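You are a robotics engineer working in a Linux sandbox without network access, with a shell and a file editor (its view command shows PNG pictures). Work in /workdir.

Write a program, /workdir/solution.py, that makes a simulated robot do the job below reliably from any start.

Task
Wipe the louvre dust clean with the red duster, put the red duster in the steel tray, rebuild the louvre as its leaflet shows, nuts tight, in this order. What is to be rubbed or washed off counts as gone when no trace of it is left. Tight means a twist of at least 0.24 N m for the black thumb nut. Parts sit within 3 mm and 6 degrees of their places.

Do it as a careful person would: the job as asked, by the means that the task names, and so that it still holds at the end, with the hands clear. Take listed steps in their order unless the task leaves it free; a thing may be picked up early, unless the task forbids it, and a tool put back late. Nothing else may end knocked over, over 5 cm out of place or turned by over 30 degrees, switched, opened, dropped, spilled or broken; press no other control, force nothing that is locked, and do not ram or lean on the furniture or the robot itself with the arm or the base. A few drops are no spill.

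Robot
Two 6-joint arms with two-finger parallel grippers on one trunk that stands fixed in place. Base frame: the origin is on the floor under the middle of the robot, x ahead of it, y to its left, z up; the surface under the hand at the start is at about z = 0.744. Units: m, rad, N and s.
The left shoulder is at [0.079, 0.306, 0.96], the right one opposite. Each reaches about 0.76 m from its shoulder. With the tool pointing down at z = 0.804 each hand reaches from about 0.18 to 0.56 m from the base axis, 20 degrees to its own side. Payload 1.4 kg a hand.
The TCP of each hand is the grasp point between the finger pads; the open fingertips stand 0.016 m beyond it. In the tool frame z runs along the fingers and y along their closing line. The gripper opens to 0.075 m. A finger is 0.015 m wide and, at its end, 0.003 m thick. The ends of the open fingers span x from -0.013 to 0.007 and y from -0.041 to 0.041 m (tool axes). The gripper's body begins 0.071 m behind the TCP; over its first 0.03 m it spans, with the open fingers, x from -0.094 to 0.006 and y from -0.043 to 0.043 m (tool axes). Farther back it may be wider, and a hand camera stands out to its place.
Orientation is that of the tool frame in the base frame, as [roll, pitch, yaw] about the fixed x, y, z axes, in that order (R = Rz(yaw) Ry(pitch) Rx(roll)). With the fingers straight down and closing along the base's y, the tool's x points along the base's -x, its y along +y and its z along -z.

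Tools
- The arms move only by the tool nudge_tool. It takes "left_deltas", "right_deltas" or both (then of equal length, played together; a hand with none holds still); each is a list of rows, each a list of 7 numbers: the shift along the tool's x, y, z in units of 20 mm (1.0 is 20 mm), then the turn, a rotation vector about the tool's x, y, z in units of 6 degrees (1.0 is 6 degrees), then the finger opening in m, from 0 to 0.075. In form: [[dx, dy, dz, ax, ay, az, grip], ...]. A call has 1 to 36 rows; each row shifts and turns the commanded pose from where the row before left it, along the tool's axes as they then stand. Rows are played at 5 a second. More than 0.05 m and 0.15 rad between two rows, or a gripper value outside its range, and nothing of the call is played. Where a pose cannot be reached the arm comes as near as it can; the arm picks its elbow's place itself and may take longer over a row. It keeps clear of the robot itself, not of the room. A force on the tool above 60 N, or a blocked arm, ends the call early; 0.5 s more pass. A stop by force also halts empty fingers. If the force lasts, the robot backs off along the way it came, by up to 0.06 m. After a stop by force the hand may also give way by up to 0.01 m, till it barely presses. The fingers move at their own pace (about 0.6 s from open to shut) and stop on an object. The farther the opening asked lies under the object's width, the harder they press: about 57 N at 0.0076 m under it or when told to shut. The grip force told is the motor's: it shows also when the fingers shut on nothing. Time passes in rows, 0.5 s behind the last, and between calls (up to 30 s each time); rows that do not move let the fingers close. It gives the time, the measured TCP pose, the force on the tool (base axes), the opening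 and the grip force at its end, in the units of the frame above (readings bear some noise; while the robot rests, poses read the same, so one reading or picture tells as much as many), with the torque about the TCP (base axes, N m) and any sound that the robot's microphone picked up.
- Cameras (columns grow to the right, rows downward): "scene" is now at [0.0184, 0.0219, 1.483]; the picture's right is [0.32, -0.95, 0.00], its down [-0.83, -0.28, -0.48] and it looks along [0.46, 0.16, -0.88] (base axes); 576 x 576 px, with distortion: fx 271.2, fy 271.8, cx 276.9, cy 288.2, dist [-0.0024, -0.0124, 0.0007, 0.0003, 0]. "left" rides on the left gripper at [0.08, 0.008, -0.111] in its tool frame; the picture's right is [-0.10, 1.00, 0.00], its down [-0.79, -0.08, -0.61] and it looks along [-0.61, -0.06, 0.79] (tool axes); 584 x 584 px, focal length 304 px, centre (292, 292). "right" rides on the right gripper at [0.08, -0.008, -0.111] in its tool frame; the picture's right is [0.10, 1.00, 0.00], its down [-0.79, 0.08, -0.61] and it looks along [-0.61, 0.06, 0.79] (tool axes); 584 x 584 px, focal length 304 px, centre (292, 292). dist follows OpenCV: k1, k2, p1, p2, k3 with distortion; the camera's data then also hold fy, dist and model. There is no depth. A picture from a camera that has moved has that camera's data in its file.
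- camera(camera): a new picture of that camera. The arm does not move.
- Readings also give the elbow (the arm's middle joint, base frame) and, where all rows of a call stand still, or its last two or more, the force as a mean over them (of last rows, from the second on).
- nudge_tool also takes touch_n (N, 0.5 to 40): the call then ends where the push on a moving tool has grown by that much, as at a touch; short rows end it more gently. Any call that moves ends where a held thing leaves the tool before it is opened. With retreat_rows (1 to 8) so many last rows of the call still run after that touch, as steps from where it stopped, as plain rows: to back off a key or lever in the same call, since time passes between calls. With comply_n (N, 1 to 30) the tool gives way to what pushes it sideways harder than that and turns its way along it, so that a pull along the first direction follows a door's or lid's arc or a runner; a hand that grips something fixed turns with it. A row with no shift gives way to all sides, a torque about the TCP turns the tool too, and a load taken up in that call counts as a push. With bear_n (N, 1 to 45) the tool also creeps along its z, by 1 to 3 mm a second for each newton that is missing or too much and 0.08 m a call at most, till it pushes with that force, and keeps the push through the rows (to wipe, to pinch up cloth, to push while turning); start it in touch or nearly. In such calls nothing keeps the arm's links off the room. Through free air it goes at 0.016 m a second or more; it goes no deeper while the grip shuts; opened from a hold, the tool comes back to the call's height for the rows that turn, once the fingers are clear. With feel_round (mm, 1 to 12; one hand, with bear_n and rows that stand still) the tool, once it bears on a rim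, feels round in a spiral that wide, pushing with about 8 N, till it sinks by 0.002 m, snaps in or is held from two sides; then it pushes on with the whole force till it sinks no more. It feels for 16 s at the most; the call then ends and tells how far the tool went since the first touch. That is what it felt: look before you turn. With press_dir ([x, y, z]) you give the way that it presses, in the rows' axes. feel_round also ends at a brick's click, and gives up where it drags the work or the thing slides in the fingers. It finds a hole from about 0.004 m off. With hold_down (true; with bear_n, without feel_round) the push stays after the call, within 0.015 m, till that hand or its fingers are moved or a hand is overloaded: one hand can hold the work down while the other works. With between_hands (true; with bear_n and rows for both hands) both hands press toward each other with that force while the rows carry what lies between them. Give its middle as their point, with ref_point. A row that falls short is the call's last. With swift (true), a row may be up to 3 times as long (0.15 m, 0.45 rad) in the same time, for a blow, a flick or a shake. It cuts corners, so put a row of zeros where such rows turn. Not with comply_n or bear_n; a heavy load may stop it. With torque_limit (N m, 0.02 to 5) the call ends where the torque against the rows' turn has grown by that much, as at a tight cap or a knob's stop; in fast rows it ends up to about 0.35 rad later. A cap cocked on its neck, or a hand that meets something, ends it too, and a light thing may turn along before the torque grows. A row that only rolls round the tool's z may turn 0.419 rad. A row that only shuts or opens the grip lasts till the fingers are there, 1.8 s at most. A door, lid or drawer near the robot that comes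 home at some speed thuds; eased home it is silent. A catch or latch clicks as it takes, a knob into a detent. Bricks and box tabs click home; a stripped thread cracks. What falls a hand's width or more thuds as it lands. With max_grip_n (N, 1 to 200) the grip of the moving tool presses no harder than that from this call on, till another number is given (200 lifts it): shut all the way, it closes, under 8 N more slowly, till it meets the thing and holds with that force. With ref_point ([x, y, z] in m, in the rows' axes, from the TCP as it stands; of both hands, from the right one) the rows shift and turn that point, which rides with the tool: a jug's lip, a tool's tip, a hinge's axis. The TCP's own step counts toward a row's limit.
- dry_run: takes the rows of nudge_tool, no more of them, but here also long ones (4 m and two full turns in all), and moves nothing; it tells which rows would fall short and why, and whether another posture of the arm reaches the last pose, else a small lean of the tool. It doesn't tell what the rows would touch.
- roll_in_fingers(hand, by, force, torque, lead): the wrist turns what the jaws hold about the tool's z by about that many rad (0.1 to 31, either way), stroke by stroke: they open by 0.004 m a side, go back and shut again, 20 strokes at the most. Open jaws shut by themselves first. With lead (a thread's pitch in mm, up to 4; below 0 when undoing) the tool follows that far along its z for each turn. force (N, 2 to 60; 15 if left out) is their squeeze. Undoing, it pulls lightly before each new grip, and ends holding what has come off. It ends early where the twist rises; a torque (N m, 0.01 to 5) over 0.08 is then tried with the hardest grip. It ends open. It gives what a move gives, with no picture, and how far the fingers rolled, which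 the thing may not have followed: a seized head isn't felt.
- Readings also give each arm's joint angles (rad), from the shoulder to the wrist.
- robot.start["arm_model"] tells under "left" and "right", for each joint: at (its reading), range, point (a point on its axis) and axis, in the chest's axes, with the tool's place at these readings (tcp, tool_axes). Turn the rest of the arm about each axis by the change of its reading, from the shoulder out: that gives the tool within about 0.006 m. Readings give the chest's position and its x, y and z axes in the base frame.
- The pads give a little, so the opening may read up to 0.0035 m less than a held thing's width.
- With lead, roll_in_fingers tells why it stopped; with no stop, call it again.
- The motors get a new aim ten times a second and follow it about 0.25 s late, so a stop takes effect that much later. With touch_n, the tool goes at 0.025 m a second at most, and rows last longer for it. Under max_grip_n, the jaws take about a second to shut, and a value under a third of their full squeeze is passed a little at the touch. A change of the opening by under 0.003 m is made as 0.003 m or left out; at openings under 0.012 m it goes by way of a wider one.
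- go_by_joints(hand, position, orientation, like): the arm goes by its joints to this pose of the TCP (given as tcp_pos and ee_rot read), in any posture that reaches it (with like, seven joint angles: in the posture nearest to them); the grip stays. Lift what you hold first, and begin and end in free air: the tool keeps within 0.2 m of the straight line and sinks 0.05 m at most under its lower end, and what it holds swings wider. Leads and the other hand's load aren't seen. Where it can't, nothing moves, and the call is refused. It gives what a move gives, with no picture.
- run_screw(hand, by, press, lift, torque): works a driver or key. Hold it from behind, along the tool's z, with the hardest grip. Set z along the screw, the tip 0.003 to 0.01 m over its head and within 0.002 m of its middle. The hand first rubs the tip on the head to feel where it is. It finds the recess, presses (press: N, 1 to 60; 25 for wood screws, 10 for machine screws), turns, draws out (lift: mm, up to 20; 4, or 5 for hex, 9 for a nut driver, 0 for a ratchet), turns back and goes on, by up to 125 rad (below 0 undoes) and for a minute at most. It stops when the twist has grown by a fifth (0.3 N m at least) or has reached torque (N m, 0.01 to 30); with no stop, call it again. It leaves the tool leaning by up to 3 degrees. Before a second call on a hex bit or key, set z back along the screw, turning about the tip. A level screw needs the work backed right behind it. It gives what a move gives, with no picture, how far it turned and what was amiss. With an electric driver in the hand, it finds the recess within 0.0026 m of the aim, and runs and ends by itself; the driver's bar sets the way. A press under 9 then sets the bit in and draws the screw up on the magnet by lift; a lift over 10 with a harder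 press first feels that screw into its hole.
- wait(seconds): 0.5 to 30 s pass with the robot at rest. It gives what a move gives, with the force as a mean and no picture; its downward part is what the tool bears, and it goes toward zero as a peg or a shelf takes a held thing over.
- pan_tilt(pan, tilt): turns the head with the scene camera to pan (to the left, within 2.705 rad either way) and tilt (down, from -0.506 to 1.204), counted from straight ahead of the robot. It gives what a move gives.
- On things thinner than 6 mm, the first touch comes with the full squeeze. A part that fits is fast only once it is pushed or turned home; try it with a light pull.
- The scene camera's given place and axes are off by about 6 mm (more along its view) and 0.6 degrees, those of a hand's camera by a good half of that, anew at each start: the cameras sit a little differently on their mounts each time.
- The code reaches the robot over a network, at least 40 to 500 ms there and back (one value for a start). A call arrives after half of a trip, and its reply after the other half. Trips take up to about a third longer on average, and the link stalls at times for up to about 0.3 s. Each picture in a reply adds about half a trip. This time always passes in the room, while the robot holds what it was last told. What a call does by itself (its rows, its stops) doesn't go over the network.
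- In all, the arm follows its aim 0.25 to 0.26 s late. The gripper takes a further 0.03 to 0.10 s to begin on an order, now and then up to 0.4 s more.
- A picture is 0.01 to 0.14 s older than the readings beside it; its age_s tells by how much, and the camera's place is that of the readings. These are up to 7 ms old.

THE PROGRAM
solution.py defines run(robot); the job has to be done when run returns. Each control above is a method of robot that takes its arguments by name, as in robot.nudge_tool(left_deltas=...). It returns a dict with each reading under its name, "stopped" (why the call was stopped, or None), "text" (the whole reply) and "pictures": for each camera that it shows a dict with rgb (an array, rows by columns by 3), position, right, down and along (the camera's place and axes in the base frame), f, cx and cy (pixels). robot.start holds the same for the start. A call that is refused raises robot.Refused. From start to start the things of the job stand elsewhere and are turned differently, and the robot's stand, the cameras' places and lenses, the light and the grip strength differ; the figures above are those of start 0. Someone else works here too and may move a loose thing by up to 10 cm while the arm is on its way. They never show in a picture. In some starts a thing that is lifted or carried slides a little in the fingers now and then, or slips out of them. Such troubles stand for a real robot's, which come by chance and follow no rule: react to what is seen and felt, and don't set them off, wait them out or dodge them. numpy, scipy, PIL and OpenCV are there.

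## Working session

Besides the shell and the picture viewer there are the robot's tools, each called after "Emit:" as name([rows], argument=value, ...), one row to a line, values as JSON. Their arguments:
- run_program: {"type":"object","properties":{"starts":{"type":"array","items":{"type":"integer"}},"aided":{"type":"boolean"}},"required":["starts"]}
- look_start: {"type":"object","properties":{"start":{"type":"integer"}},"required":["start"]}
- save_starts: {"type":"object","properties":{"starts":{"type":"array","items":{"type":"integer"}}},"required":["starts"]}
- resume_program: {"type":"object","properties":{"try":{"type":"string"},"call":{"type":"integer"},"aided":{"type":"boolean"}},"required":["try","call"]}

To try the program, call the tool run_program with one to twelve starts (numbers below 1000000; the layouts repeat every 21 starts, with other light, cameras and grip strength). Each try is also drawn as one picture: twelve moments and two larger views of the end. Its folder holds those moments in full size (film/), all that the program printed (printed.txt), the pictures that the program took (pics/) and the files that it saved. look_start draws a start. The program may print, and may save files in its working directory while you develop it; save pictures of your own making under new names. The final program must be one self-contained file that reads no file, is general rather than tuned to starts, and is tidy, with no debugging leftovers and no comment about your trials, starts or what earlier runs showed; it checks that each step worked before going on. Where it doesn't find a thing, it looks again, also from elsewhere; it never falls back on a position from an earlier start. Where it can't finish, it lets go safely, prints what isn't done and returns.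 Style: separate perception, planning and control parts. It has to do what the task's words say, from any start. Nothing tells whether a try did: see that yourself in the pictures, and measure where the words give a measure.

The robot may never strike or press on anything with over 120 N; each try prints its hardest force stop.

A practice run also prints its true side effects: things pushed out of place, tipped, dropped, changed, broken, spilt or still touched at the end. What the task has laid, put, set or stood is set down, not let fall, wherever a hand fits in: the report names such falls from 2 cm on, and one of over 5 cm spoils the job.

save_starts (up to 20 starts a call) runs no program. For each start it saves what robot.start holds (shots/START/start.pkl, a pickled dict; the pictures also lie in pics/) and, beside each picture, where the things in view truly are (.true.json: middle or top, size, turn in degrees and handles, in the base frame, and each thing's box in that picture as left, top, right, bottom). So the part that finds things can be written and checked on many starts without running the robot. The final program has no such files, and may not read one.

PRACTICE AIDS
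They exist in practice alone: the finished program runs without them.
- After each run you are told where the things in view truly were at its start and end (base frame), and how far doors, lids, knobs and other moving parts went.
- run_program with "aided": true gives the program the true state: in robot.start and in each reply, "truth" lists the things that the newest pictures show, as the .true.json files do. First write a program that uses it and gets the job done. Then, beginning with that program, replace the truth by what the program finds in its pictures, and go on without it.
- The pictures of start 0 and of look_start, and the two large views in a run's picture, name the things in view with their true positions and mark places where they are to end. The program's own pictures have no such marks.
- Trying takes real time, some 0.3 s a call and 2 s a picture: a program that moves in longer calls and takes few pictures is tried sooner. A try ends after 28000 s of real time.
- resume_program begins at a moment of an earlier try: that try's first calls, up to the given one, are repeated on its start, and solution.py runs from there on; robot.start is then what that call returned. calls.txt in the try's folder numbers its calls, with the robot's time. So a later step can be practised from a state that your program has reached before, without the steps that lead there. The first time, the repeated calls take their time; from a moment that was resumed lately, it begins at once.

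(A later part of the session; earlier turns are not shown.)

View /workdir/v/a.png

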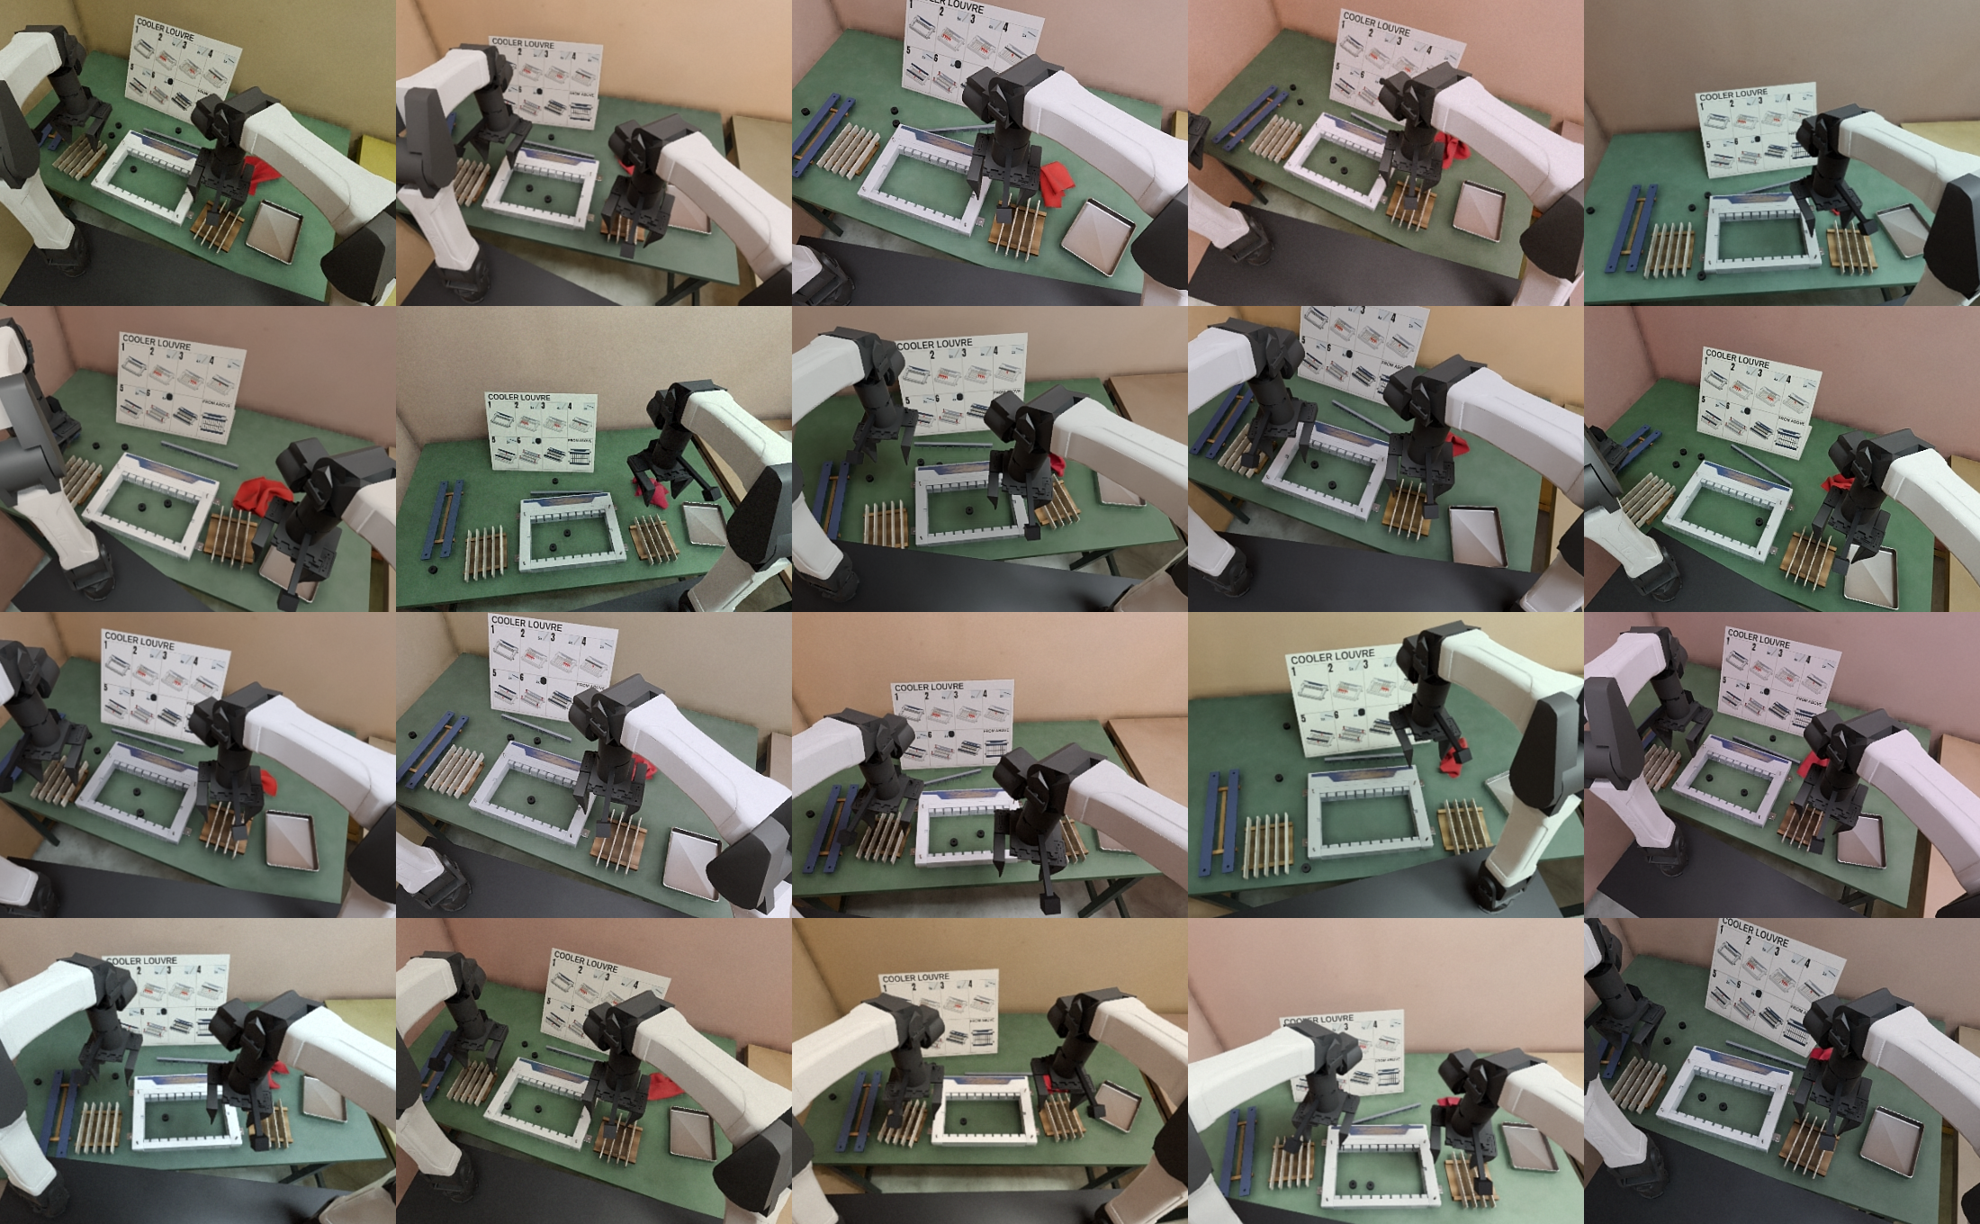

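```bash
cd /workdir
python3 - <<'E'
import pickle,numpy as np
np.set_printoptions(precision=4,suppress=True)
from scipy.spatial.transform import Rotation as Rot
for s in (0,1,4,6,13):
    d=pickle.load(open(f'shots/{s}/start.pkl','rb'))
    print(s,d['chest position'],d['left_tcp_pos'],d['left_ee_rot'],d['right_tcp_pos'],d['right_ee_rot'],d['head pan, tilt'])
    for h in ('left','right'):
        m=d['arm_model'][h]
        # go to zero config
        P=np.array(m['point']);A=np.array(m['axis']);q=np.array(m['at']);T=np.array(m['tcp']);R=np.array(m['tool_axes']).T
        q0=np.array([0,0,0,np.pi/2,0,np.pi/2,0])
        for i in range(7):
            if i==2: continue
            Q=Rot.from_rotvec(A[i]/np.linalg.norm(A[i])*(q0[i]-q[i])).as_matrix()
            P[i+1:]=(P[i+1:]-P[i])@Q.T+P[i];A[i+1:]=A[i+1:]@Q.T;T=Q@(T-P[i])+P[i];R=Q@R
        if s==0: print(P,A,T,R,sep='\n')
        p=d['pictures'][h]; Rt=Rot.from_euler('xyz',d[h+'_ee_rot']).as_matrix()
        print(' ',h,p['f'],p['cx'],p['cy'],p.get('dist'),Rt.T@(p['position']-d[h+'_tcp_pos']),Rt.T@p['along'],Rt.T@p['right'])
    p=d['pictures']['scene'];print('  scene',p['f'],p['cx'],p['cy'],p['dist'],p['position'])
E
```

```text
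0 [0.0001, 0.0, 0.9601] [0.3266, 0.3912, 0.9815] [3.133, 0.002, 3.131] [0.2707, 0.0172, 0.9817] [3.138, -0.005, -3.138] [0.328, 1.068]
[[ 0.06    0.3    -0.0409]
 [ 0.08    0.3     0.    ]
 [ 0.08    0.3     0.    ]
 [ 0.0799  0.3     0.264 ]
 [ 0.325   0.3     0.324 ]
 [ 0.3991  0.3     0.3636]
 [ 0.4343  0.3     0.324 ]]
[[ 0.      0.     -1.    ]
 [-0.      1.      0.    ]
 [ 0.      0.      0.    ]
 [-0.      1.      0.    ]
 [-0.      1.      0.    ]
 [ 0.      0.      1.    ]
 [-1.      0.      0.0001]]
[0.5653 0.3    0.28  ]
[[-0.0001  0.      1.    ]
 [-0.      1.     -0.    ]
 [-1.     -0.     -0.0001]]
  left 303.8 292.0 292.0 None [ 0.0799  0.0084 -0.1106] [-0.6091 -0.061   0.7907] [-0.0988  0.9951  0.0006]
[[ 0.06   -0.3    -0.0409]
 [ 0.08   -0.2999  0.    ]
 [ 0.08   -0.2999  0.    ]
 [ 0.08   -0.3     0.264 ]
 [ 0.325  -0.3     0.324 ]
 [ 0.3989 -0.3     0.3635]
 [ 0.4343 -0.3     0.324 ]]
[[ 0.      0.      1.    ]
 [-0.0001  1.      0.    ]
 [ 0.      0.      0.    ]
 [-0.0001  1.      0.    ]
 [-0.0001  1.     -0.    ]
 [ 0.0001  0.     -1.    ]
 [ 1.      0.0002  0.0001]]
[ 0.5653 -0.3     0.28  ]
[[ 0.0001 -0.0001  1.    ]
 [ 0.0002  1.      0.0002]
 [-1.      0.0001  0.0001]]
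  right 303.8 292.0 292.0 None [ 0.0798 -0.009  -0.1106] [-0.6083  0.0588  0.7916] [0.0971 0.9953 0.0008]
  scene 271.2 276.9 288.2 [-0.0024 -0.0124  0.0007  0.0003  0.    ] [0.0184 0.0219 1.483 ]
1 [0.0001, 0.0001, 0.96] [0.3344, 0.3914, 0.9695] [3.134, 0.0, 3.131] [0.2698, 0.0312, 0.9704] [3.133, -0.005, -3.138] [0.428, 0.983]
  left 303.8 292.0 292.0 None [ 0.0803  0.0083 -0.1104] [-0.6083 -0.0593  0.7915] [-0.097   0.9953  0.0001]
  right 303.8 292.0 292.0 None [ 0.0798 -0.0096 -0.1105] [-0.6083  0.0612  0.7912] [ 0.098   0.9952 -0.0017]
  scene 295.1 276.9 288.2 [-0.0024 -0.0124  0.0007  0.0003  0.    ] [0.0213 0.0307 1.4891]
4 [-0.0001, -0.0001, 0.9599] [0.2994, 0.4035, 0.9761] [3.128, -0.003, -3.138] [0.313, -0.2401, 0.9788] [3.133, 0.003, 3.141] [-0.257, 0.85]
  left 303.8 292.0 292.0 None [ 0.0801  0.0082 -0.1107] [-0.6097 -0.0589  0.7903] [-0.0979  0.9952 -0.0013]
  right 303.8 292.0 292.0 None [ 0.08   -0.0092 -0.1105] [-0.61    0.0607  0.7901] [ 0.0978  0.9952 -0.0009]
  scene 301.2 276.9 288.2 [-0.0024 -0.0124  0.0007  0.0003  0.    ] [ 0.0333 -0.0209  1.4994]
6 [0.0003, -0.0001, 0.9599] [0.2999, 0.3971, 0.9721] [3.133, -0.007, -3.138] [0.3241, -0.3149, 1.0144] [3.137, 0.002, -3.134] [-0.236, 0.911]
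  left 303.8 292.0 292.0 None [ 0.0799  0.0082 -0.1104] [-0.6093 -0.0591  0.7907] [-0.0959  0.9953  0.0005]
  right 303.8 292.0 292.0 None [ 0.0799 -0.0092 -0.1111] [-0.6079  0.0599  0.7918] [ 0.0978  0.9952 -0.0002]
  scene 273.0 276.9 288.2 [-0.0024 -0.0124  0.0007  0.0003  0.    ] [ 0.0303 -0.0183  1.4946]
13 [0.0002, -0.0, 0.9599] [0.2912, 0.4177, 0.9763] [3.129, -0.002, -3.136] [0.3591, -0.2421, 0.9783] [3.136, 0.0, 3.14] [-0.243, 1.066]
  left 303.8 292.0 292.0 None [ 0.0802  0.008  -0.1103] [-0.6096 -0.0602  0.7904] [-0.0968  0.9953  0.0011]
  right 303.8 292.0 292.0 None [ 0.0799 -0.0094 -0.1107] [-0.6094  0.0592  0.7906] [0.0983 0.9952 0.0013]
  scene 313.1 276.9 288.2 [-0.0024 -0.0124  0.0007  0.0003  0.    ] [ 0.0202 -0.0163  1.4831]
```

```bash
cd /workdir; cat > dev/kin.py <<'E'
import numpy as np
from scipy.spatial.transform import Rotation as Rot
def Rv(v): return Rot.from_rotvec(v).as_matrix()
def Rz(a): return Rv([0,0,a])
def Ry(a): return Rv([0,a,0])
def Rx(a): return Rv([a,0,0])
DOWN=np.diag([-1.,1,-1])
D=np.radians
R0=np.array([[0,0,1.],[0,1,0],[-1,0,0]])
LO=np.array([-2.583,-1.536,0.035,-1.536,0.035,-2.059]);HI=np.array([3.019,2.059,3.054,1.536,3.107,2.059])
def ik(h,p,R):
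    s=1 if h=='left' else -1
    W=np.array(p)+R@[-0.044,0,-0.1662]-[0.06,0.3*s,0.96]
    phi=np.arctan2(W[1],W[0])
    th,psi,rho=Rot.from_matrix(Rz(-phi)@R@R0.T).as_euler('YZX')
    r=np.hypot(W[0],W[1])-0.02-0.074*np.cos(th); z=W[2]+0.074*np.sin(th)
    a=0.264;b=np.hypot(0.245,0.06);d=np.hypot(r,z)
    if d>a+b-1e-4: return None
    q2=np.arctan2(r,z)-np.arccos((a*a+d*d-b*b)/(2*a*d))
    el=np.pi-np.arccos((a*a+b*b-d*d)/(2*a*b))
    q3=el+np.arctan2(0.06,0.245)
    q4=th-q2-(q3-np.pi/2)
    return np.array([-s*phi,q2,q3,q4,np.pi/2+s*psi,-s*rho])
def margin(h,p,R):
    q=ik(h,p,R)
    if q is None: return -1
    return min((q-LO).min(),(HI-q).min(),q[2]-0.24-0.3)
def chain(h,q):
    s=1 if h=='left' else -1
    P=np.array([[0.06,0.3*s,0.96],[0.08,0.3*s,0.96],[0.08,0.3*s,1.224],[0.325,0.3*s,1.284],[0.3991,0.3*s,1.284],[0.3991,0.3*s,1.284],[0.5653,0.3*s,1.24]])
    A=np.array([[0,0,-s],[0,1,0],[0,1,0],[0,1,0],[0,0,s],[-s,0,0.]]);R=R0.copy()
    dq=q-np.array([0,0,np.pi/2,0,np.pi/2,0])
    for i in range(6):
        Q=Rv(A[i]*dq[i]);P[i+1:]=(P[i+1:]-P[i])@Q.T+P[i];A[i+1:]=A[i+1:]@Q.T;R=Q@R
    return P,A,R
def fk(h,q):
    P,A,R=chain(h,q);return P[-1],R
E
python3 - <<'E'
import sys;sys.path.insert(0,'dev')
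from kin import *
import pickle
np.set_printoptions(precision=3,suppress=True,linewidth=200)
for f in ['shots/0/start.pkl','shots/4/start.pkl']:
  d=pickle.load(open(f,'rb'))
  for h in ('left','right'):
    R=Rot.from_euler('xyz',d[h+'_ee_rot']).as_matrix()
    q=ik(h,d[h+'_tcp_pos'],R);print(q,d[h+'_joint angles'],fk(h,q)[0],d[h+'_tcp_pos'])
print(pickle.load(open('runs/003_start0/snap07_left.pkl','rb')).keys())
# reach vs tilt at several heights
for z in (0.755,0.79,0.85,0.9,0.95,1.0):
  out=[]
  for t in (0,10,20,30,40,50):
    rs=[r for r in np.arange(0.05,0.8,0.005) if margin('left',[0.06+r,0.3,z],Ry(D(-t))@DOWN)>0.02]
    out.append(f'{t}:{min(rs):.2f}-{max(rs):.3f}' if rs else '-')
  print(z,out)
E
```

```text
[-0.28   0.192  1.609  1.337  1.578 -0.291] [-0.281, 0.192, 0.0, 1.607, 1.337, 1.578, -0.291] [0.327 0.391 0.981] [0.3266, 0.3912, 0.9815]
[0.892 0.547 1.119 1.475 1.565 0.888] [0.892, 0.55, 0.0, 1.115, 1.478, 1.564, 0.888] [0.271 0.017 0.982] [0.2707, 0.0172, 0.9817]
[-0.343  0.111  1.725  1.304  1.585 -0.339] [-0.342, 0.11, 0.0, 1.724, 1.306, 1.585, -0.339] [0.299 0.404 0.976] [0.2994, 0.4035, 0.9761]
[0.195 0.113 1.711 1.313 1.563 0.195] [0.194, 0.112, 0.0, 1.71, 1.314, 1.562, 0.195] [ 0.313 -0.24   0.979] [0.313, -0.2401, 0.9788]
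dict_keys(['stopped', 'text', 'taken', 'truth', 'pictures'])
0.755 ['0:0.06-0.480', '10:0.10-0.525', '20:0.14-0.565', '30:0.19-0.610', '40:0.23-0.650', '50:0.26-0.685']
0.79 ['0:0.05-0.480', '10:0.07-0.520', '20:0.12-0.565', '30:0.17-0.605', '40:0.22-0.645', '50:0.26-0.685']
0.85 ['0:0.05-0.465', '10:0.05-0.510', '20:0.05-0.550', '30:0.07-0.595', '40:0.11-0.635', '50:0.22-0.675']
0.9 ['0:0.05-0.450', '10:0.05-0.490', '20:0.05-0.535', '30:0.05-0.580', '40:0.09-0.625', '50:0.14-0.665']
0.95 ['0:0.05-0.410', '10:0.05-0.470', '20:0.05-0.515', '30:0.05-0.560', '40:0.07-0.605', '50:0.10-0.650']
1.0 ['0:0.10-0.345', '10:0.08-0.430', '20:0.07-0.485', '30:0.06-0.530', '40:0.07-0.580', '50:0.10-0.630']/workdir/dev/kin.py:19: RuntimeWarning: invalid value encountered in arccos
  q2=np.arctan2(r,z)-np.arccos((a*a+d*d-b*b)/(2*a*d))
/workdir/dev/kin.py:20: RuntimeWarning: invalid value encountered in arccos
  el=np.pi-np.arccos((a*a+b*b-d*d)/(2*a*b))
```

```bash
cd /workdir; python3 - <<'E'
s=open('dev/base0.py').read()
s=s.replace("""        pickle.dump(r,open(f'snap{s.n:02d}_{name or c}.pkl','wb'))
        print('snap',s.n,round(time.time()-t,2))""","""        pickle.dump(dict(pic=r['pictures'][c],read={k:v for k,v in s.last.items() if k not in('pictures',)},cam=c,name=name),open(f'snap{s.n:03d}_{c}.pkl','wb'))""")
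open('dev/base0.py','w').write(s)
E
cat > dev/e2.py <<'E'
def run(robot):
    b=B(robot)
    d=[t for t in robot.start['truth'] if t['name']=='louvre dust'][0]
    yaw=D(d['yaw']+90); F=Rz(yaw); c=np.array(d['centre'])+F@[-0.12,0,0]
    park={'left':([0.15,0.55,1.0],Rz(D(60))@Ry(D(-10))@DOWN),'right':([0.15,-0.55,1.0],Rz(D(-60))@Ry(D(-10))@DOWN)}
    for h in park: b.move(h,*park[h])
    b.snap('scene')
    rng=np.random.default_rng(1)
    for h in ('left','right'):
        b.move(h,[0.35,0.25 if h=='left' else -0.25,0.98],Ry(D(-10))@DOWN)
        n=0
        while n<36:
            R=Rz(yaw+D(rng.uniform(-75,75)))@Ry(-D(rng.uniform(-10,35)))@Rx(D(rng.uniform(-20,20)))@DOWN
            cam=R@[0.08,0,-0.111]; look=R@[-0.24,0,0.97]
            tgt=c+F@[rng.uniform(-0.06,0.08),rng.uniform(-0.1,0.1),0]
            p=tgt-look*rng.uniform(0.18,0.36)-cam
            if p[2]<0.83 or p[0]>0.58 or (p+cam)[2]<0.88 or not margin(h,p,R)>0.08: continue
            p0,R0_=b.cmd[h]
            rv=Rot.from_matrix(R0_.T@R).as_rotvec()
            if not all(margin(h,p0+(p-p0)*t,R0_@Rv(rv*t))>0.03 for t in np.linspace(0,1,8)): continue
            b.move(h,p,R); b.snap(h); n+=1
        b.move(h,[0.35,0.25 if h=='left' else -0.25,0.98],Ry(D(-10))@DOWN)
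        b.move(h,c+[0,0,0.08],F@DOWN)
        for g in (0.075,0.05,0.03,0.015,0.004,0.0):
            b.last=robot.nudge_tool(**{h+'_deltas':[[0,0,0,0,0,0,g]]}); b.snap(h,'grip')
        b.grip[h]=0.075
        if h=='left':
            for u,v,z,y,t in [(0.10,0.0,0.04,0,50),(0.10,0.10,0.04,0,50),(0.13,0.12,0.03,0,40),(0.04,0.14,0.04,70,45),(0.0,0.14,0.03,60,30),(-0.03,0.12,0.03,0,0),(0.02,0.0,0.03,0,0),(0.02,0.0,0.03,-90,0),(0.0,-0.13,0.035,-90,45)]:
                p=c+F@[u,v,z];R=F@Rz(D(y))@Ry(-D(t))@DOWN
                if margin(h,p,R)>0:
                    b.move(h,p+[0,0,0.04],R);b.move(h,p,R);b.snap(h,'close');b.move(h,p+[0,0,0.04],R)
                else: print('skip',u,v,z,y,t)
        b.move(h,[0.35,0.25 if h=='left' else -0.25,0.98],Ry(D(-10))@DOWN)
        b.move(h,*park[h])
    b.snap('scene')
E
cat dev/kin.py dev/base0.py dev/e2.py > solution.py
```

```text
(no output)
```

Emit:
run_program(starts=[15], aided=true)

```text
start 15: the program ran to its end; ended at 230 s after 214 calls; force stops 0; side effects: none; picture: runs/004_start15/film.png
truly, at the start (base frame, m): red duster middle [0.576, -0.249, 0.751], its own corners [[0.498, -0.22, 0.75], [0.544, -0.289, 0.739], [0.586, -0.342, 0.749], [0.663, -0.223, 0.743]], 43% lying open; louvre dust middle [0.493, 0.041, 0.775], turned -81.0 degrees; steel tray top [0.495, -0.445, 0.742], turned -98.0 degrees; washed vane middle [0.289, 0.339, 0.759], turned -83.0 degrees; washed vane middle [0.292, 0.313, 0.759], turned -83.0 degrees; washed vane middle [0.295, 0.287, 0.759], turned -83.0 degrees; washed vane middle [0.299, 0.261, 0.759], turned -83.0 degrees; washed vane middle [0.302, 0.235, 0.759], turned -83.0 degrees; washed vane middle [0.372, -0.216, 0.759], turned -87.0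 degrees; washed vane middle [0.373, -0.242, 0.759], turned -87.0 degrees; washed vane middle [0.375, -0.267, 0.759], turned -87.0 degrees; washed vane middle [0.376, -0.293, 0.759], turned -87.0 degrees; tie bar middle [0.602, 0.007, 0.746], turned -87.0 degrees; trim strip middle [0.339, 0.461, 0.753], turned 9.0 degrees; trim strip middle [0.349, 0.402, 0.753], turned 9.0 degrees; black thumb nut middle [0.446, 0.553, 0.745], turned 157.0 degrees
truly, at the end (base frame, m): red duster middle [0.576, -0.249, 0.751], its own corners [[0.498, -0.22, 0.75], [0.544, -0.289, 0.739], [0.586, -0.342, 0.749], [0.663, -0.223, 0.743]], 43% lying open; louvre dust middle [0.493, 0.041, 0.775], turned -81.0 degrees; steel tray top [0.495, -0.445, 0.742], turned -98.0 degrees; washed vane middle [0.289, 0.339, 0.759], turned -83.0 degrees; washed vane middle [0.292, 0.313, 0.759], turned -83.0 degrees; washed vane middle [0.295, 0.287, 0.759], turned -83.0 degrees; washed vane middle [0.299, 0.261, 0.759], turned -83.0 degrees; washed vane middle [0.302, 0.235, 0.759], turned -83.0 degrees; washed vane middle [0.372, -0.216, 0.759], turned -87.0 degrees; washed vane middle [0.373, -0.242, 0.759], turned -87.0 degrees; washed vane middle [0.375, -0.267, 0.759], turned -87.0 degrees; washed vane middle [0.376, -0.293, 0.759], turned -87.0 degrees; tie bar middle [0.602, 0.007, 0.746], turned -87.0 degrees; trim strip middle [0.339, 0.461, 0.753], turned 9.0 degrees; trim strip middle [0.349, 0.402, 0.753], turned 9.0 degrees; black thumb nut middle [0.446, 0.553, 0.745], turned 157.0 degrees
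 1.8] None [] real 1.69
right 8 t 166.5 err [-1.2 -1.8  1. ] [-0.2 -0.4  0.3] F [-4.4, -2.5, -1.5] None [] real 1.3
right 10 t 169.1 err [ 0.8  0.8 -2.3] [-0.5  0.4 -0.2] F [-0.4, 0.0, -0.9] None [] real 1.75
right 14 t 172.6 err [ 1.4 -2.1  1.3] [-0.3 -0.3 -0. ] F [-2.7, -3.7, -2.4] None [] real 2.1
right 6 t 174.4 err [ 1.6 -0.2  3.1] [ 0.4  0.2 -0.8] F [-4.4, -6.0, -0.5] None [] real 1.07
right 5 t 176.1 err [ 1.9  3.2 -1.9] [-0.   0.  -0.3] F [2.8, 2.6, 0.8] None [] real 1.11
right 11 t 179.0 err [-1.4 -2.2  0.3] [-0.4 -0.  -0.5] F [-5.5, -2.6, -0.5] None [] real 1.71
right 5 t 180.6 err [ 0.9 -2.  -0.8] [0.2 0.4 0.1] F [-2.1, -5.0, -2.5] None [] real 0.97
right 7 t 182.7 err [-2.8 -3.   1.2] [-0.3  0.6  0.8] F [-2.9, -3.0, -0.8] None [] real 1.3
right 7 t 184.7 err [-0.6 -1.  -4.2] [-0.5  0.2 -0.4] F [-2.7, -1.7, -1.5] None [] real 1.25
right 4 t 186.2 err [-0.   0.7 -4.6] [-0.7  0.4 -0.5] F [2.7, 2.4, 1.8] None [] real 0.94
right 4 t 187.6 err [-0.3 -1.6  1.4] [ 0.3 -0.   0.3] F [-4.7, -3.9, -1.5] None [] real 0.89
right 12 t 190.7 err [-0.2 -0.   3.9] [-0.1 -0.7  0.4] F [3.2, 1.6, 1.0] None [] real 1.78
right 13 t 193.9 err [ 1.1 -2.4 -7.2] [-1.   0.7 -0.4] F [2.0, 1.1, -0.1] None [] real 1.97
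right 15 t 197.6 err [ 1.2  1.3 -3.5] [0.2 0.1 0.3] F [1.0, 1.4, -0.4] None [] real 2.33
right 8 t 199.8 err [ 0.5 -3.4  1.1] [-0.2 -0.2 -0.6] F [-4.4, -2.3, -1.4] None [] real 1.42
right 8 t 202.2 err [0.9 0.9 0.6] [-0.2  0.  -0.3] F [-1.3, -0.4, 0.7] None [] real 1.32
right 4 t 203.7 err [ 1.7 -0.8 -0.3] [ 0.2 -0.   0.1] F [2.9, 2.6, 0.9] None [] real 1.07
right 8 t 206.1 err [-1.8  0.1 -0.7] [-0.  -0.1  0.5] F [-3.1, -1.7, -2.1] None [] real 1.51
right 5 t 207.8 err [-0.2  0.   3.4] [ 0.5 -0.  -0.5] F [-1.8, -2.4, -0.7] None [] real 1.12
right 5 t 209.5 err [-0.6 -1.5 -1.2] [ 0.3 -0.1  0.4] F [-1.1, -1.8, -1.2] None [] real 1.08
right 4 t 210.9 err [-3.9 -2.5  0.1] [-0.7  0.2 -0.1] F [-3.2, -3.1, -0.2] None [] real 0.96
right 4 t 212.4 err [ 2.9  1.2 -2.4] [-0.   0.7 -0.3] F [2.2, 3.0, 0.7] None [] real 0.94
right 8 t 214.7 err [-1.3 -0.9 -0.2] [-0.2 -0.2  0.4] F [0.4, -0.9, 0.2] None [] real 1.56
right 8 t 216.9 err [ 1.2  0.5 -1.6] [ 0.1  0.7 -0.2] F [3.3, 1.4, 1.3] None [] real 1.56
right 8 t 219.1 err [ 2.9 -0.6  5.4] [ 0.1 -0.4  0.2] F [-3.5, -3.7, -1.3] None [] real 1.39
right 8 t 227.4 err [ 3.1  1.5 -0.6] [-0.2  0.2 -0.4] F [4.0, 0.4, 1.4] None [] real 1.37
right 10 t 230.0 err [-0.2  2.8 -0.3] [-0.1  0.3 -0.2] F [-1.4, 3.7, -2.5] None [] real 1.66
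```

```bash
cd /workdir; grep skip runs/004_start15/printed.txt; cat > dev/snaps.py <<'E'
import pickle,glob,numpy as np,cv2
def load(run):
    return [dict(pickle.load(open(f,'rb')),file=f) for f in sorted(glob.glob(f'/workdir/runs/{run}*/snap*.pkl'))]
def sheet(ims,out,cols=3,sc=1,rot=False):
    ims=[cv2.resize(i,None,fx=sc,fy=sc,interpolation=cv2.INTER_CUBIC if sc>=1 else cv2.INTER_AREA) for i in ims]
    if rot: ims=[i[::-1,::-1] for i in ims]
    h=max(i.shape[0] for i in ims);w=max(i.shape[1] for i in ims)
    M=np.zeros((h*((len(ims)+cols-1)//cols),w*cols,3),np.uint8)
    for k,i in enumerate(ims): M[k//cols*h:k//cols*h+i.shape[0],k%cols*w:k%cols*w+i.shape[1]]=i if i.ndim==3 else i[...,None]
    cv2.imwrite('/workdir/v/'+out+'.png',M[...,::-1])
E
cd dev; python3 - <<'E'
from snaps import *
S=load('004')
print(len(S),[i for i,s in enumerate(S) if s['name']=='close'],[i for i,s in enumerate(S) if s['name']=='grip'])
sheet([s['pic']['rgb'] for s in S if s['name']=='close'],'a',3,1,True)
sheet([s['pic']['rgb'] for s in S if s['name']=='grip'][:6],'b',3,0.8,True)
print([s['read']['left_gripper_width'] for s in S if s['name']=='grip'][:6])
E
```

```text
skip 0.04 0.14 0.04 70 45
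94 [43, 44, 45, 46, 47, 48, 49, 50] [37, 38, 39, 40, 41, 42, 87, 88, 89, 90, 91, 92]
[0.075, 0.0501, 0.03, 0.015, 0.004, 0.0]
```

View /workdir/v/a.png

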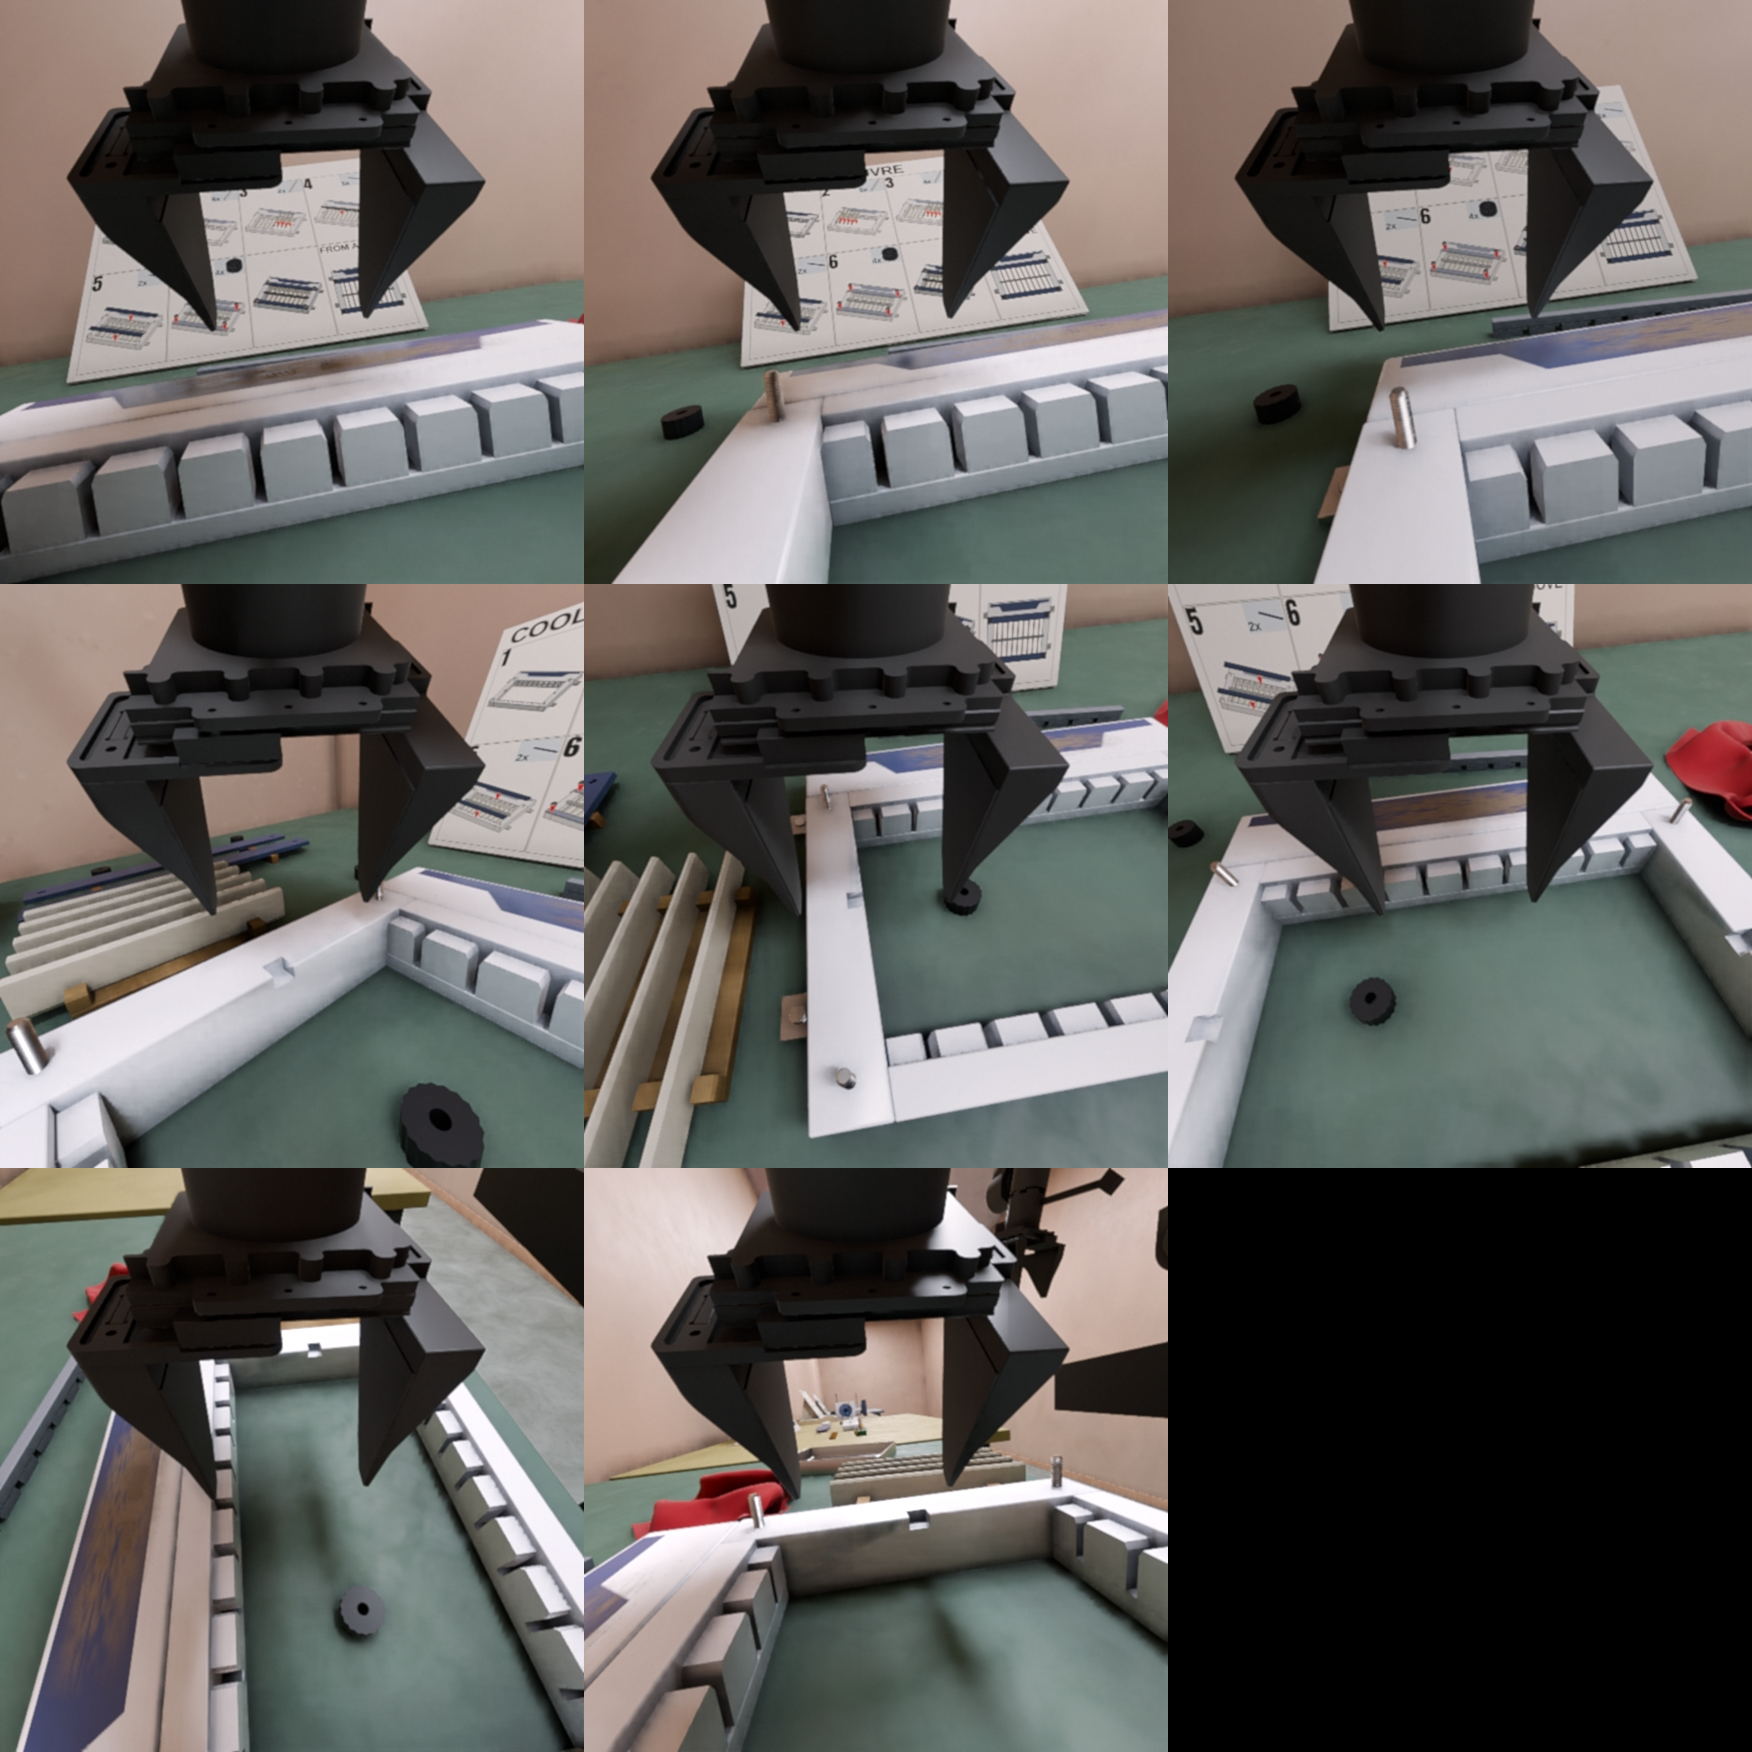

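View /workdir/v/b.png

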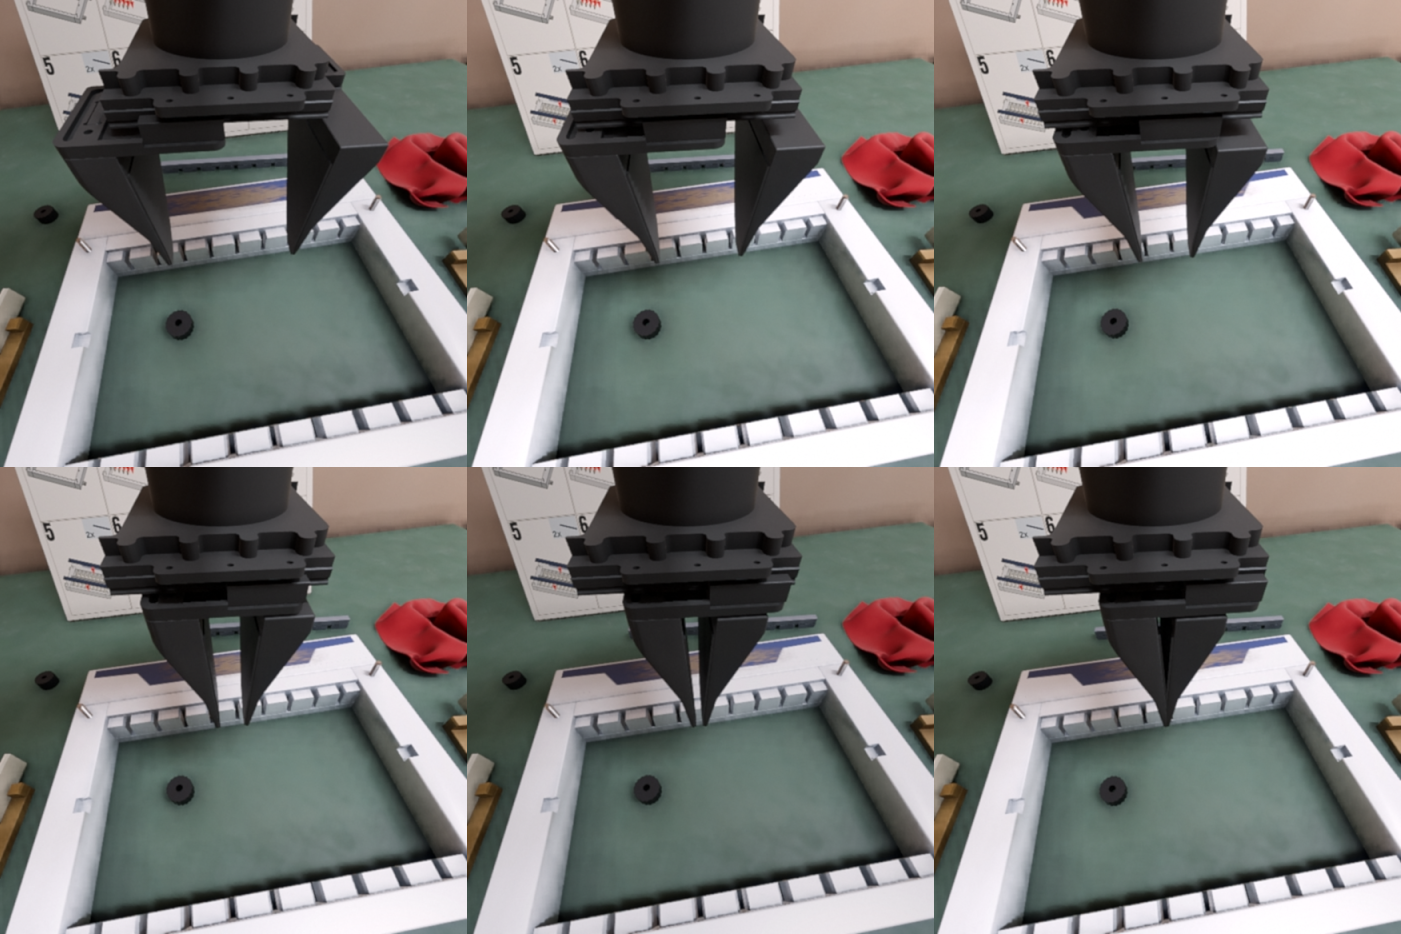

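```bash
cd /workdir/dev; python3 - <<'E'
from snaps import *
from kin import *
S=load('004')
F=Rz(D(9));c=np.array([0.493,0.041,0.775])+F@[-0.12,0,0]
best=[]
for i,s in enumerate(S):
    p=s['pic']
    if s['cam']=='scene': continue
    Rc=np.c_[p['right'],p['down'],p['along']]
    X=(c+np.array([[u,v,0] for u in(-0.11,0.15) for v in(-0.17,0.17)])@F.T-p['position'])@Rc
    uv=X[:,:2]/X[:,2:]*p['f']+292
    best.append((min(uv.min(),584-uv[:,0].max(),330-uv[:,1].max()),i))
print(sorted(best)[::-1][:8])
i=sorted(best)[-1][1]
sheet([S[i]['pic']['rgb'][:380]],'a',1,3)
E
```

```text
[(np.float64(24.47095966905971), 26), (np.float64(-13.709191958166173), 63), (np.float64(-44.258497664881304), 58), (np.float64(-59.54790838057704), 64), (np.float64(-60.94278005225158), 61), (np.float64(-63.742022400872315), 8), (np.float64(-69.92412888148368), 4), (np.float64(-79.0501304751096), 85)]
```

View /workdir/v/a.png

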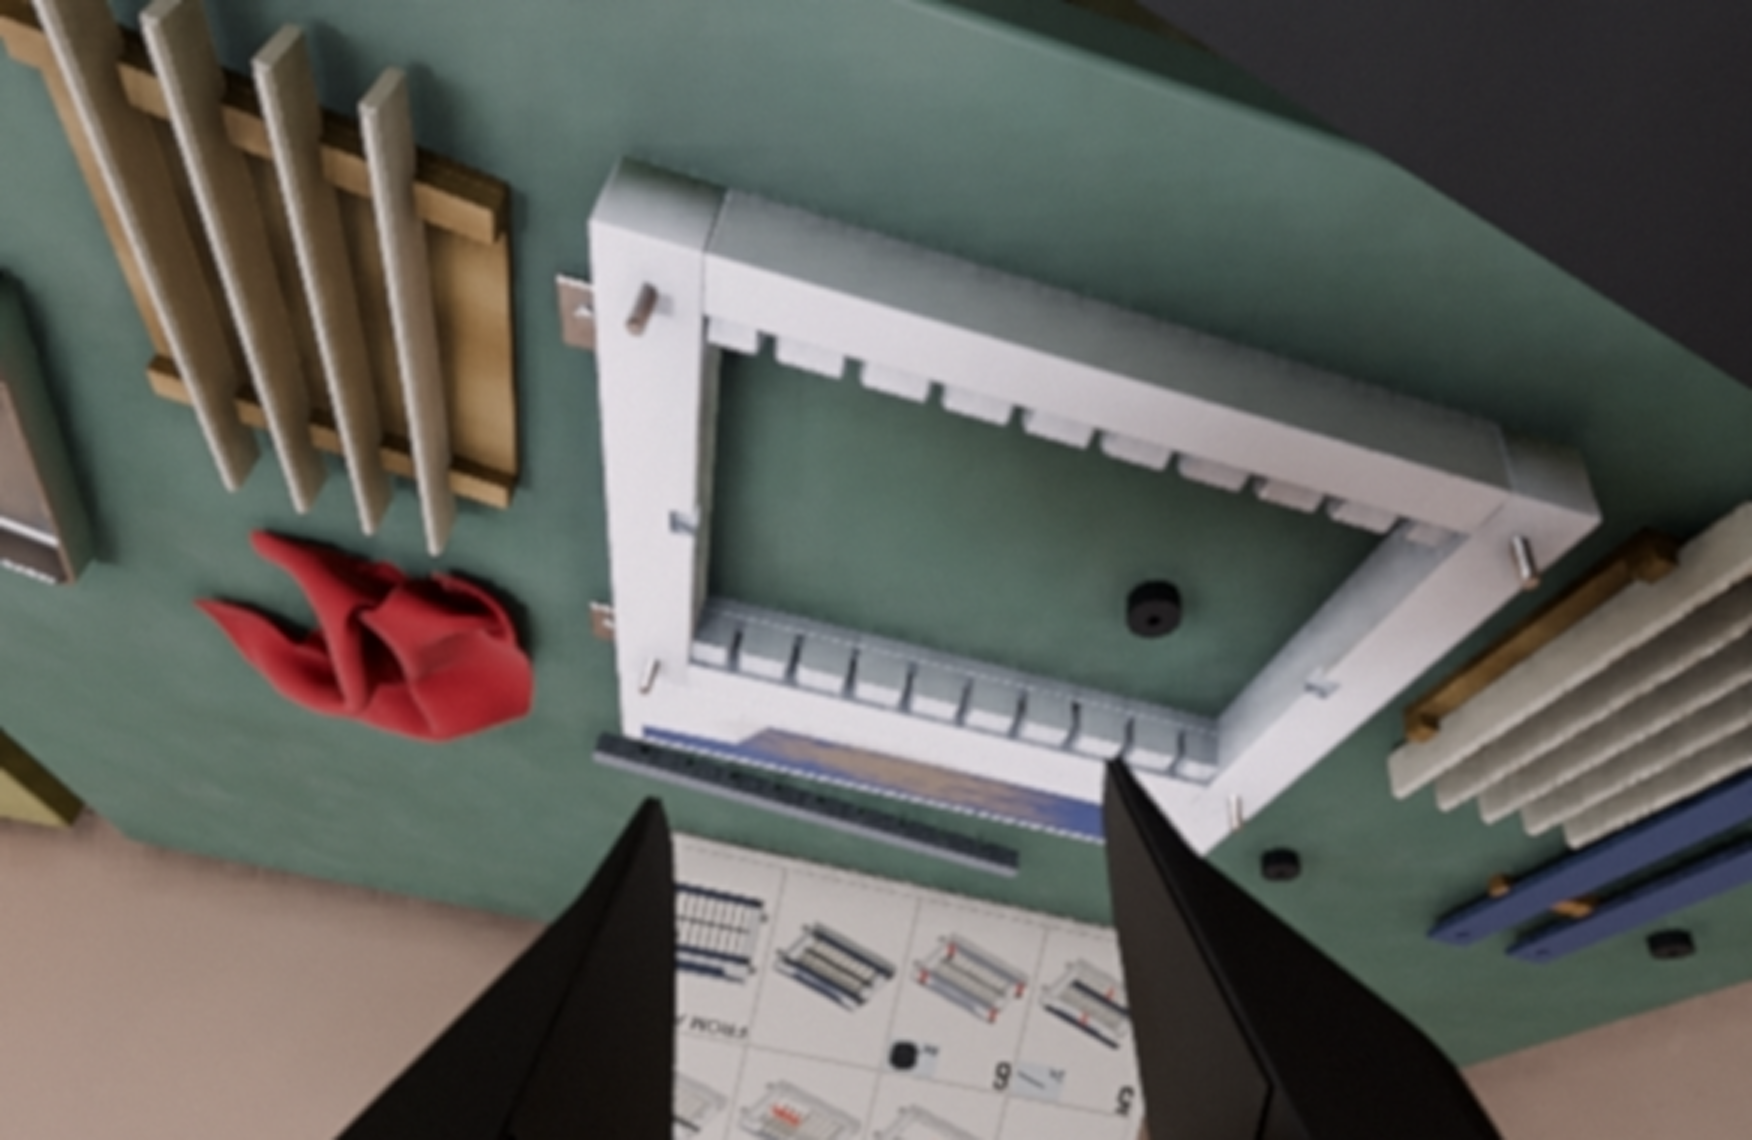

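```bash
cd /workdir/dev; python3 - <<'E'
from snaps import *
from kin import *
from scipy.optimize import least_squares
np.set_printoptions(precision=1,suppress=True,linewidth=200)
S=load('004');p=S[26]['pic']
F=Rz(D(9));c=np.array([0.493,0.041,0.775])+F@[-0.12,0,0]
pts=dict(oNR=(590,217),oNL=(1601,520),oFR=(622,733),oFL=(1203,852),iNR=(705,316),iNL=(1462,533),iFR=(688,662),iFL=(1212,787),sNR=(649,290),sNL=(1517,541),sFR=(653,662),sFL=(1233,797),pR1=(670,512),pR2=(670,528),pL=(1338,680),bR=(643,727),bR2=(768,727),bR3=(740,742))
Rc=np.c_[p['right'],p['down'],p['along']]
def bp(x):
    R=Rv(x)@Rc;o={}
    for k,uv in pts.items():
        d=R@[(uv[0]/3-292)/p['f'],(uv[1]/3-292)/p['f'],1];X=p['position']+d*(0.775-p['position'][2])/d[2]
        o[k]=(F.T@(X-c))[:2]*1000
    return o
def res(x):
    o=bp(x);r=[]
    for t in 'ois':
        r+=[o[t+'NR'][0]-o[t+'NL'][0],o[t+'FR'][0]-o[t+'FL'][0],o[t+'NR'][1]-o[t+'FR'][1],o[t+'NL'][1]-o[t+'FL'][1]]
    return r
s=least_squares(res,np.zeros(3));print(np.degrees(s.x),s.fun)
o=bp(s.x);m=np.mean([o[k] for k in o if k[0]=='s'],0);print(m)
for k in o: print(k,o[k]-m)
E
```

```text
[ 5.  -0.5 -2.3] [-1.8  6.4 -1.8  2.8 -0.7 -4.2 -0.6 -4.9 -1.1 -2.5 -1.5  0.3]
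[-2.7  0.6]
oNR [-106.1 -169.9]
oNL [-104.3  170.8]
oFR [ 154.  -168.2]
oFL [147.7 168. ]
iNR [ -86.8 -135.9]
iNL [-86.  132.8]
iFR [  82.2 -135.2]
iFL [ 86.3 137.7]
sNR [ -89.9 -153.2]
sNL [-88.8 152.6]
sFR [  88.1 -151.7]
sFL [ 90.6 152.3]
pR1 [  -5.6 -145.3]
pR2 [   2.4 -145.1]
pL [ -5.7 143. ]
bR [ 144.1 -156.9]
bR2 [119.6 -92.6]
bR3 [ 138.5 -105.5]
```

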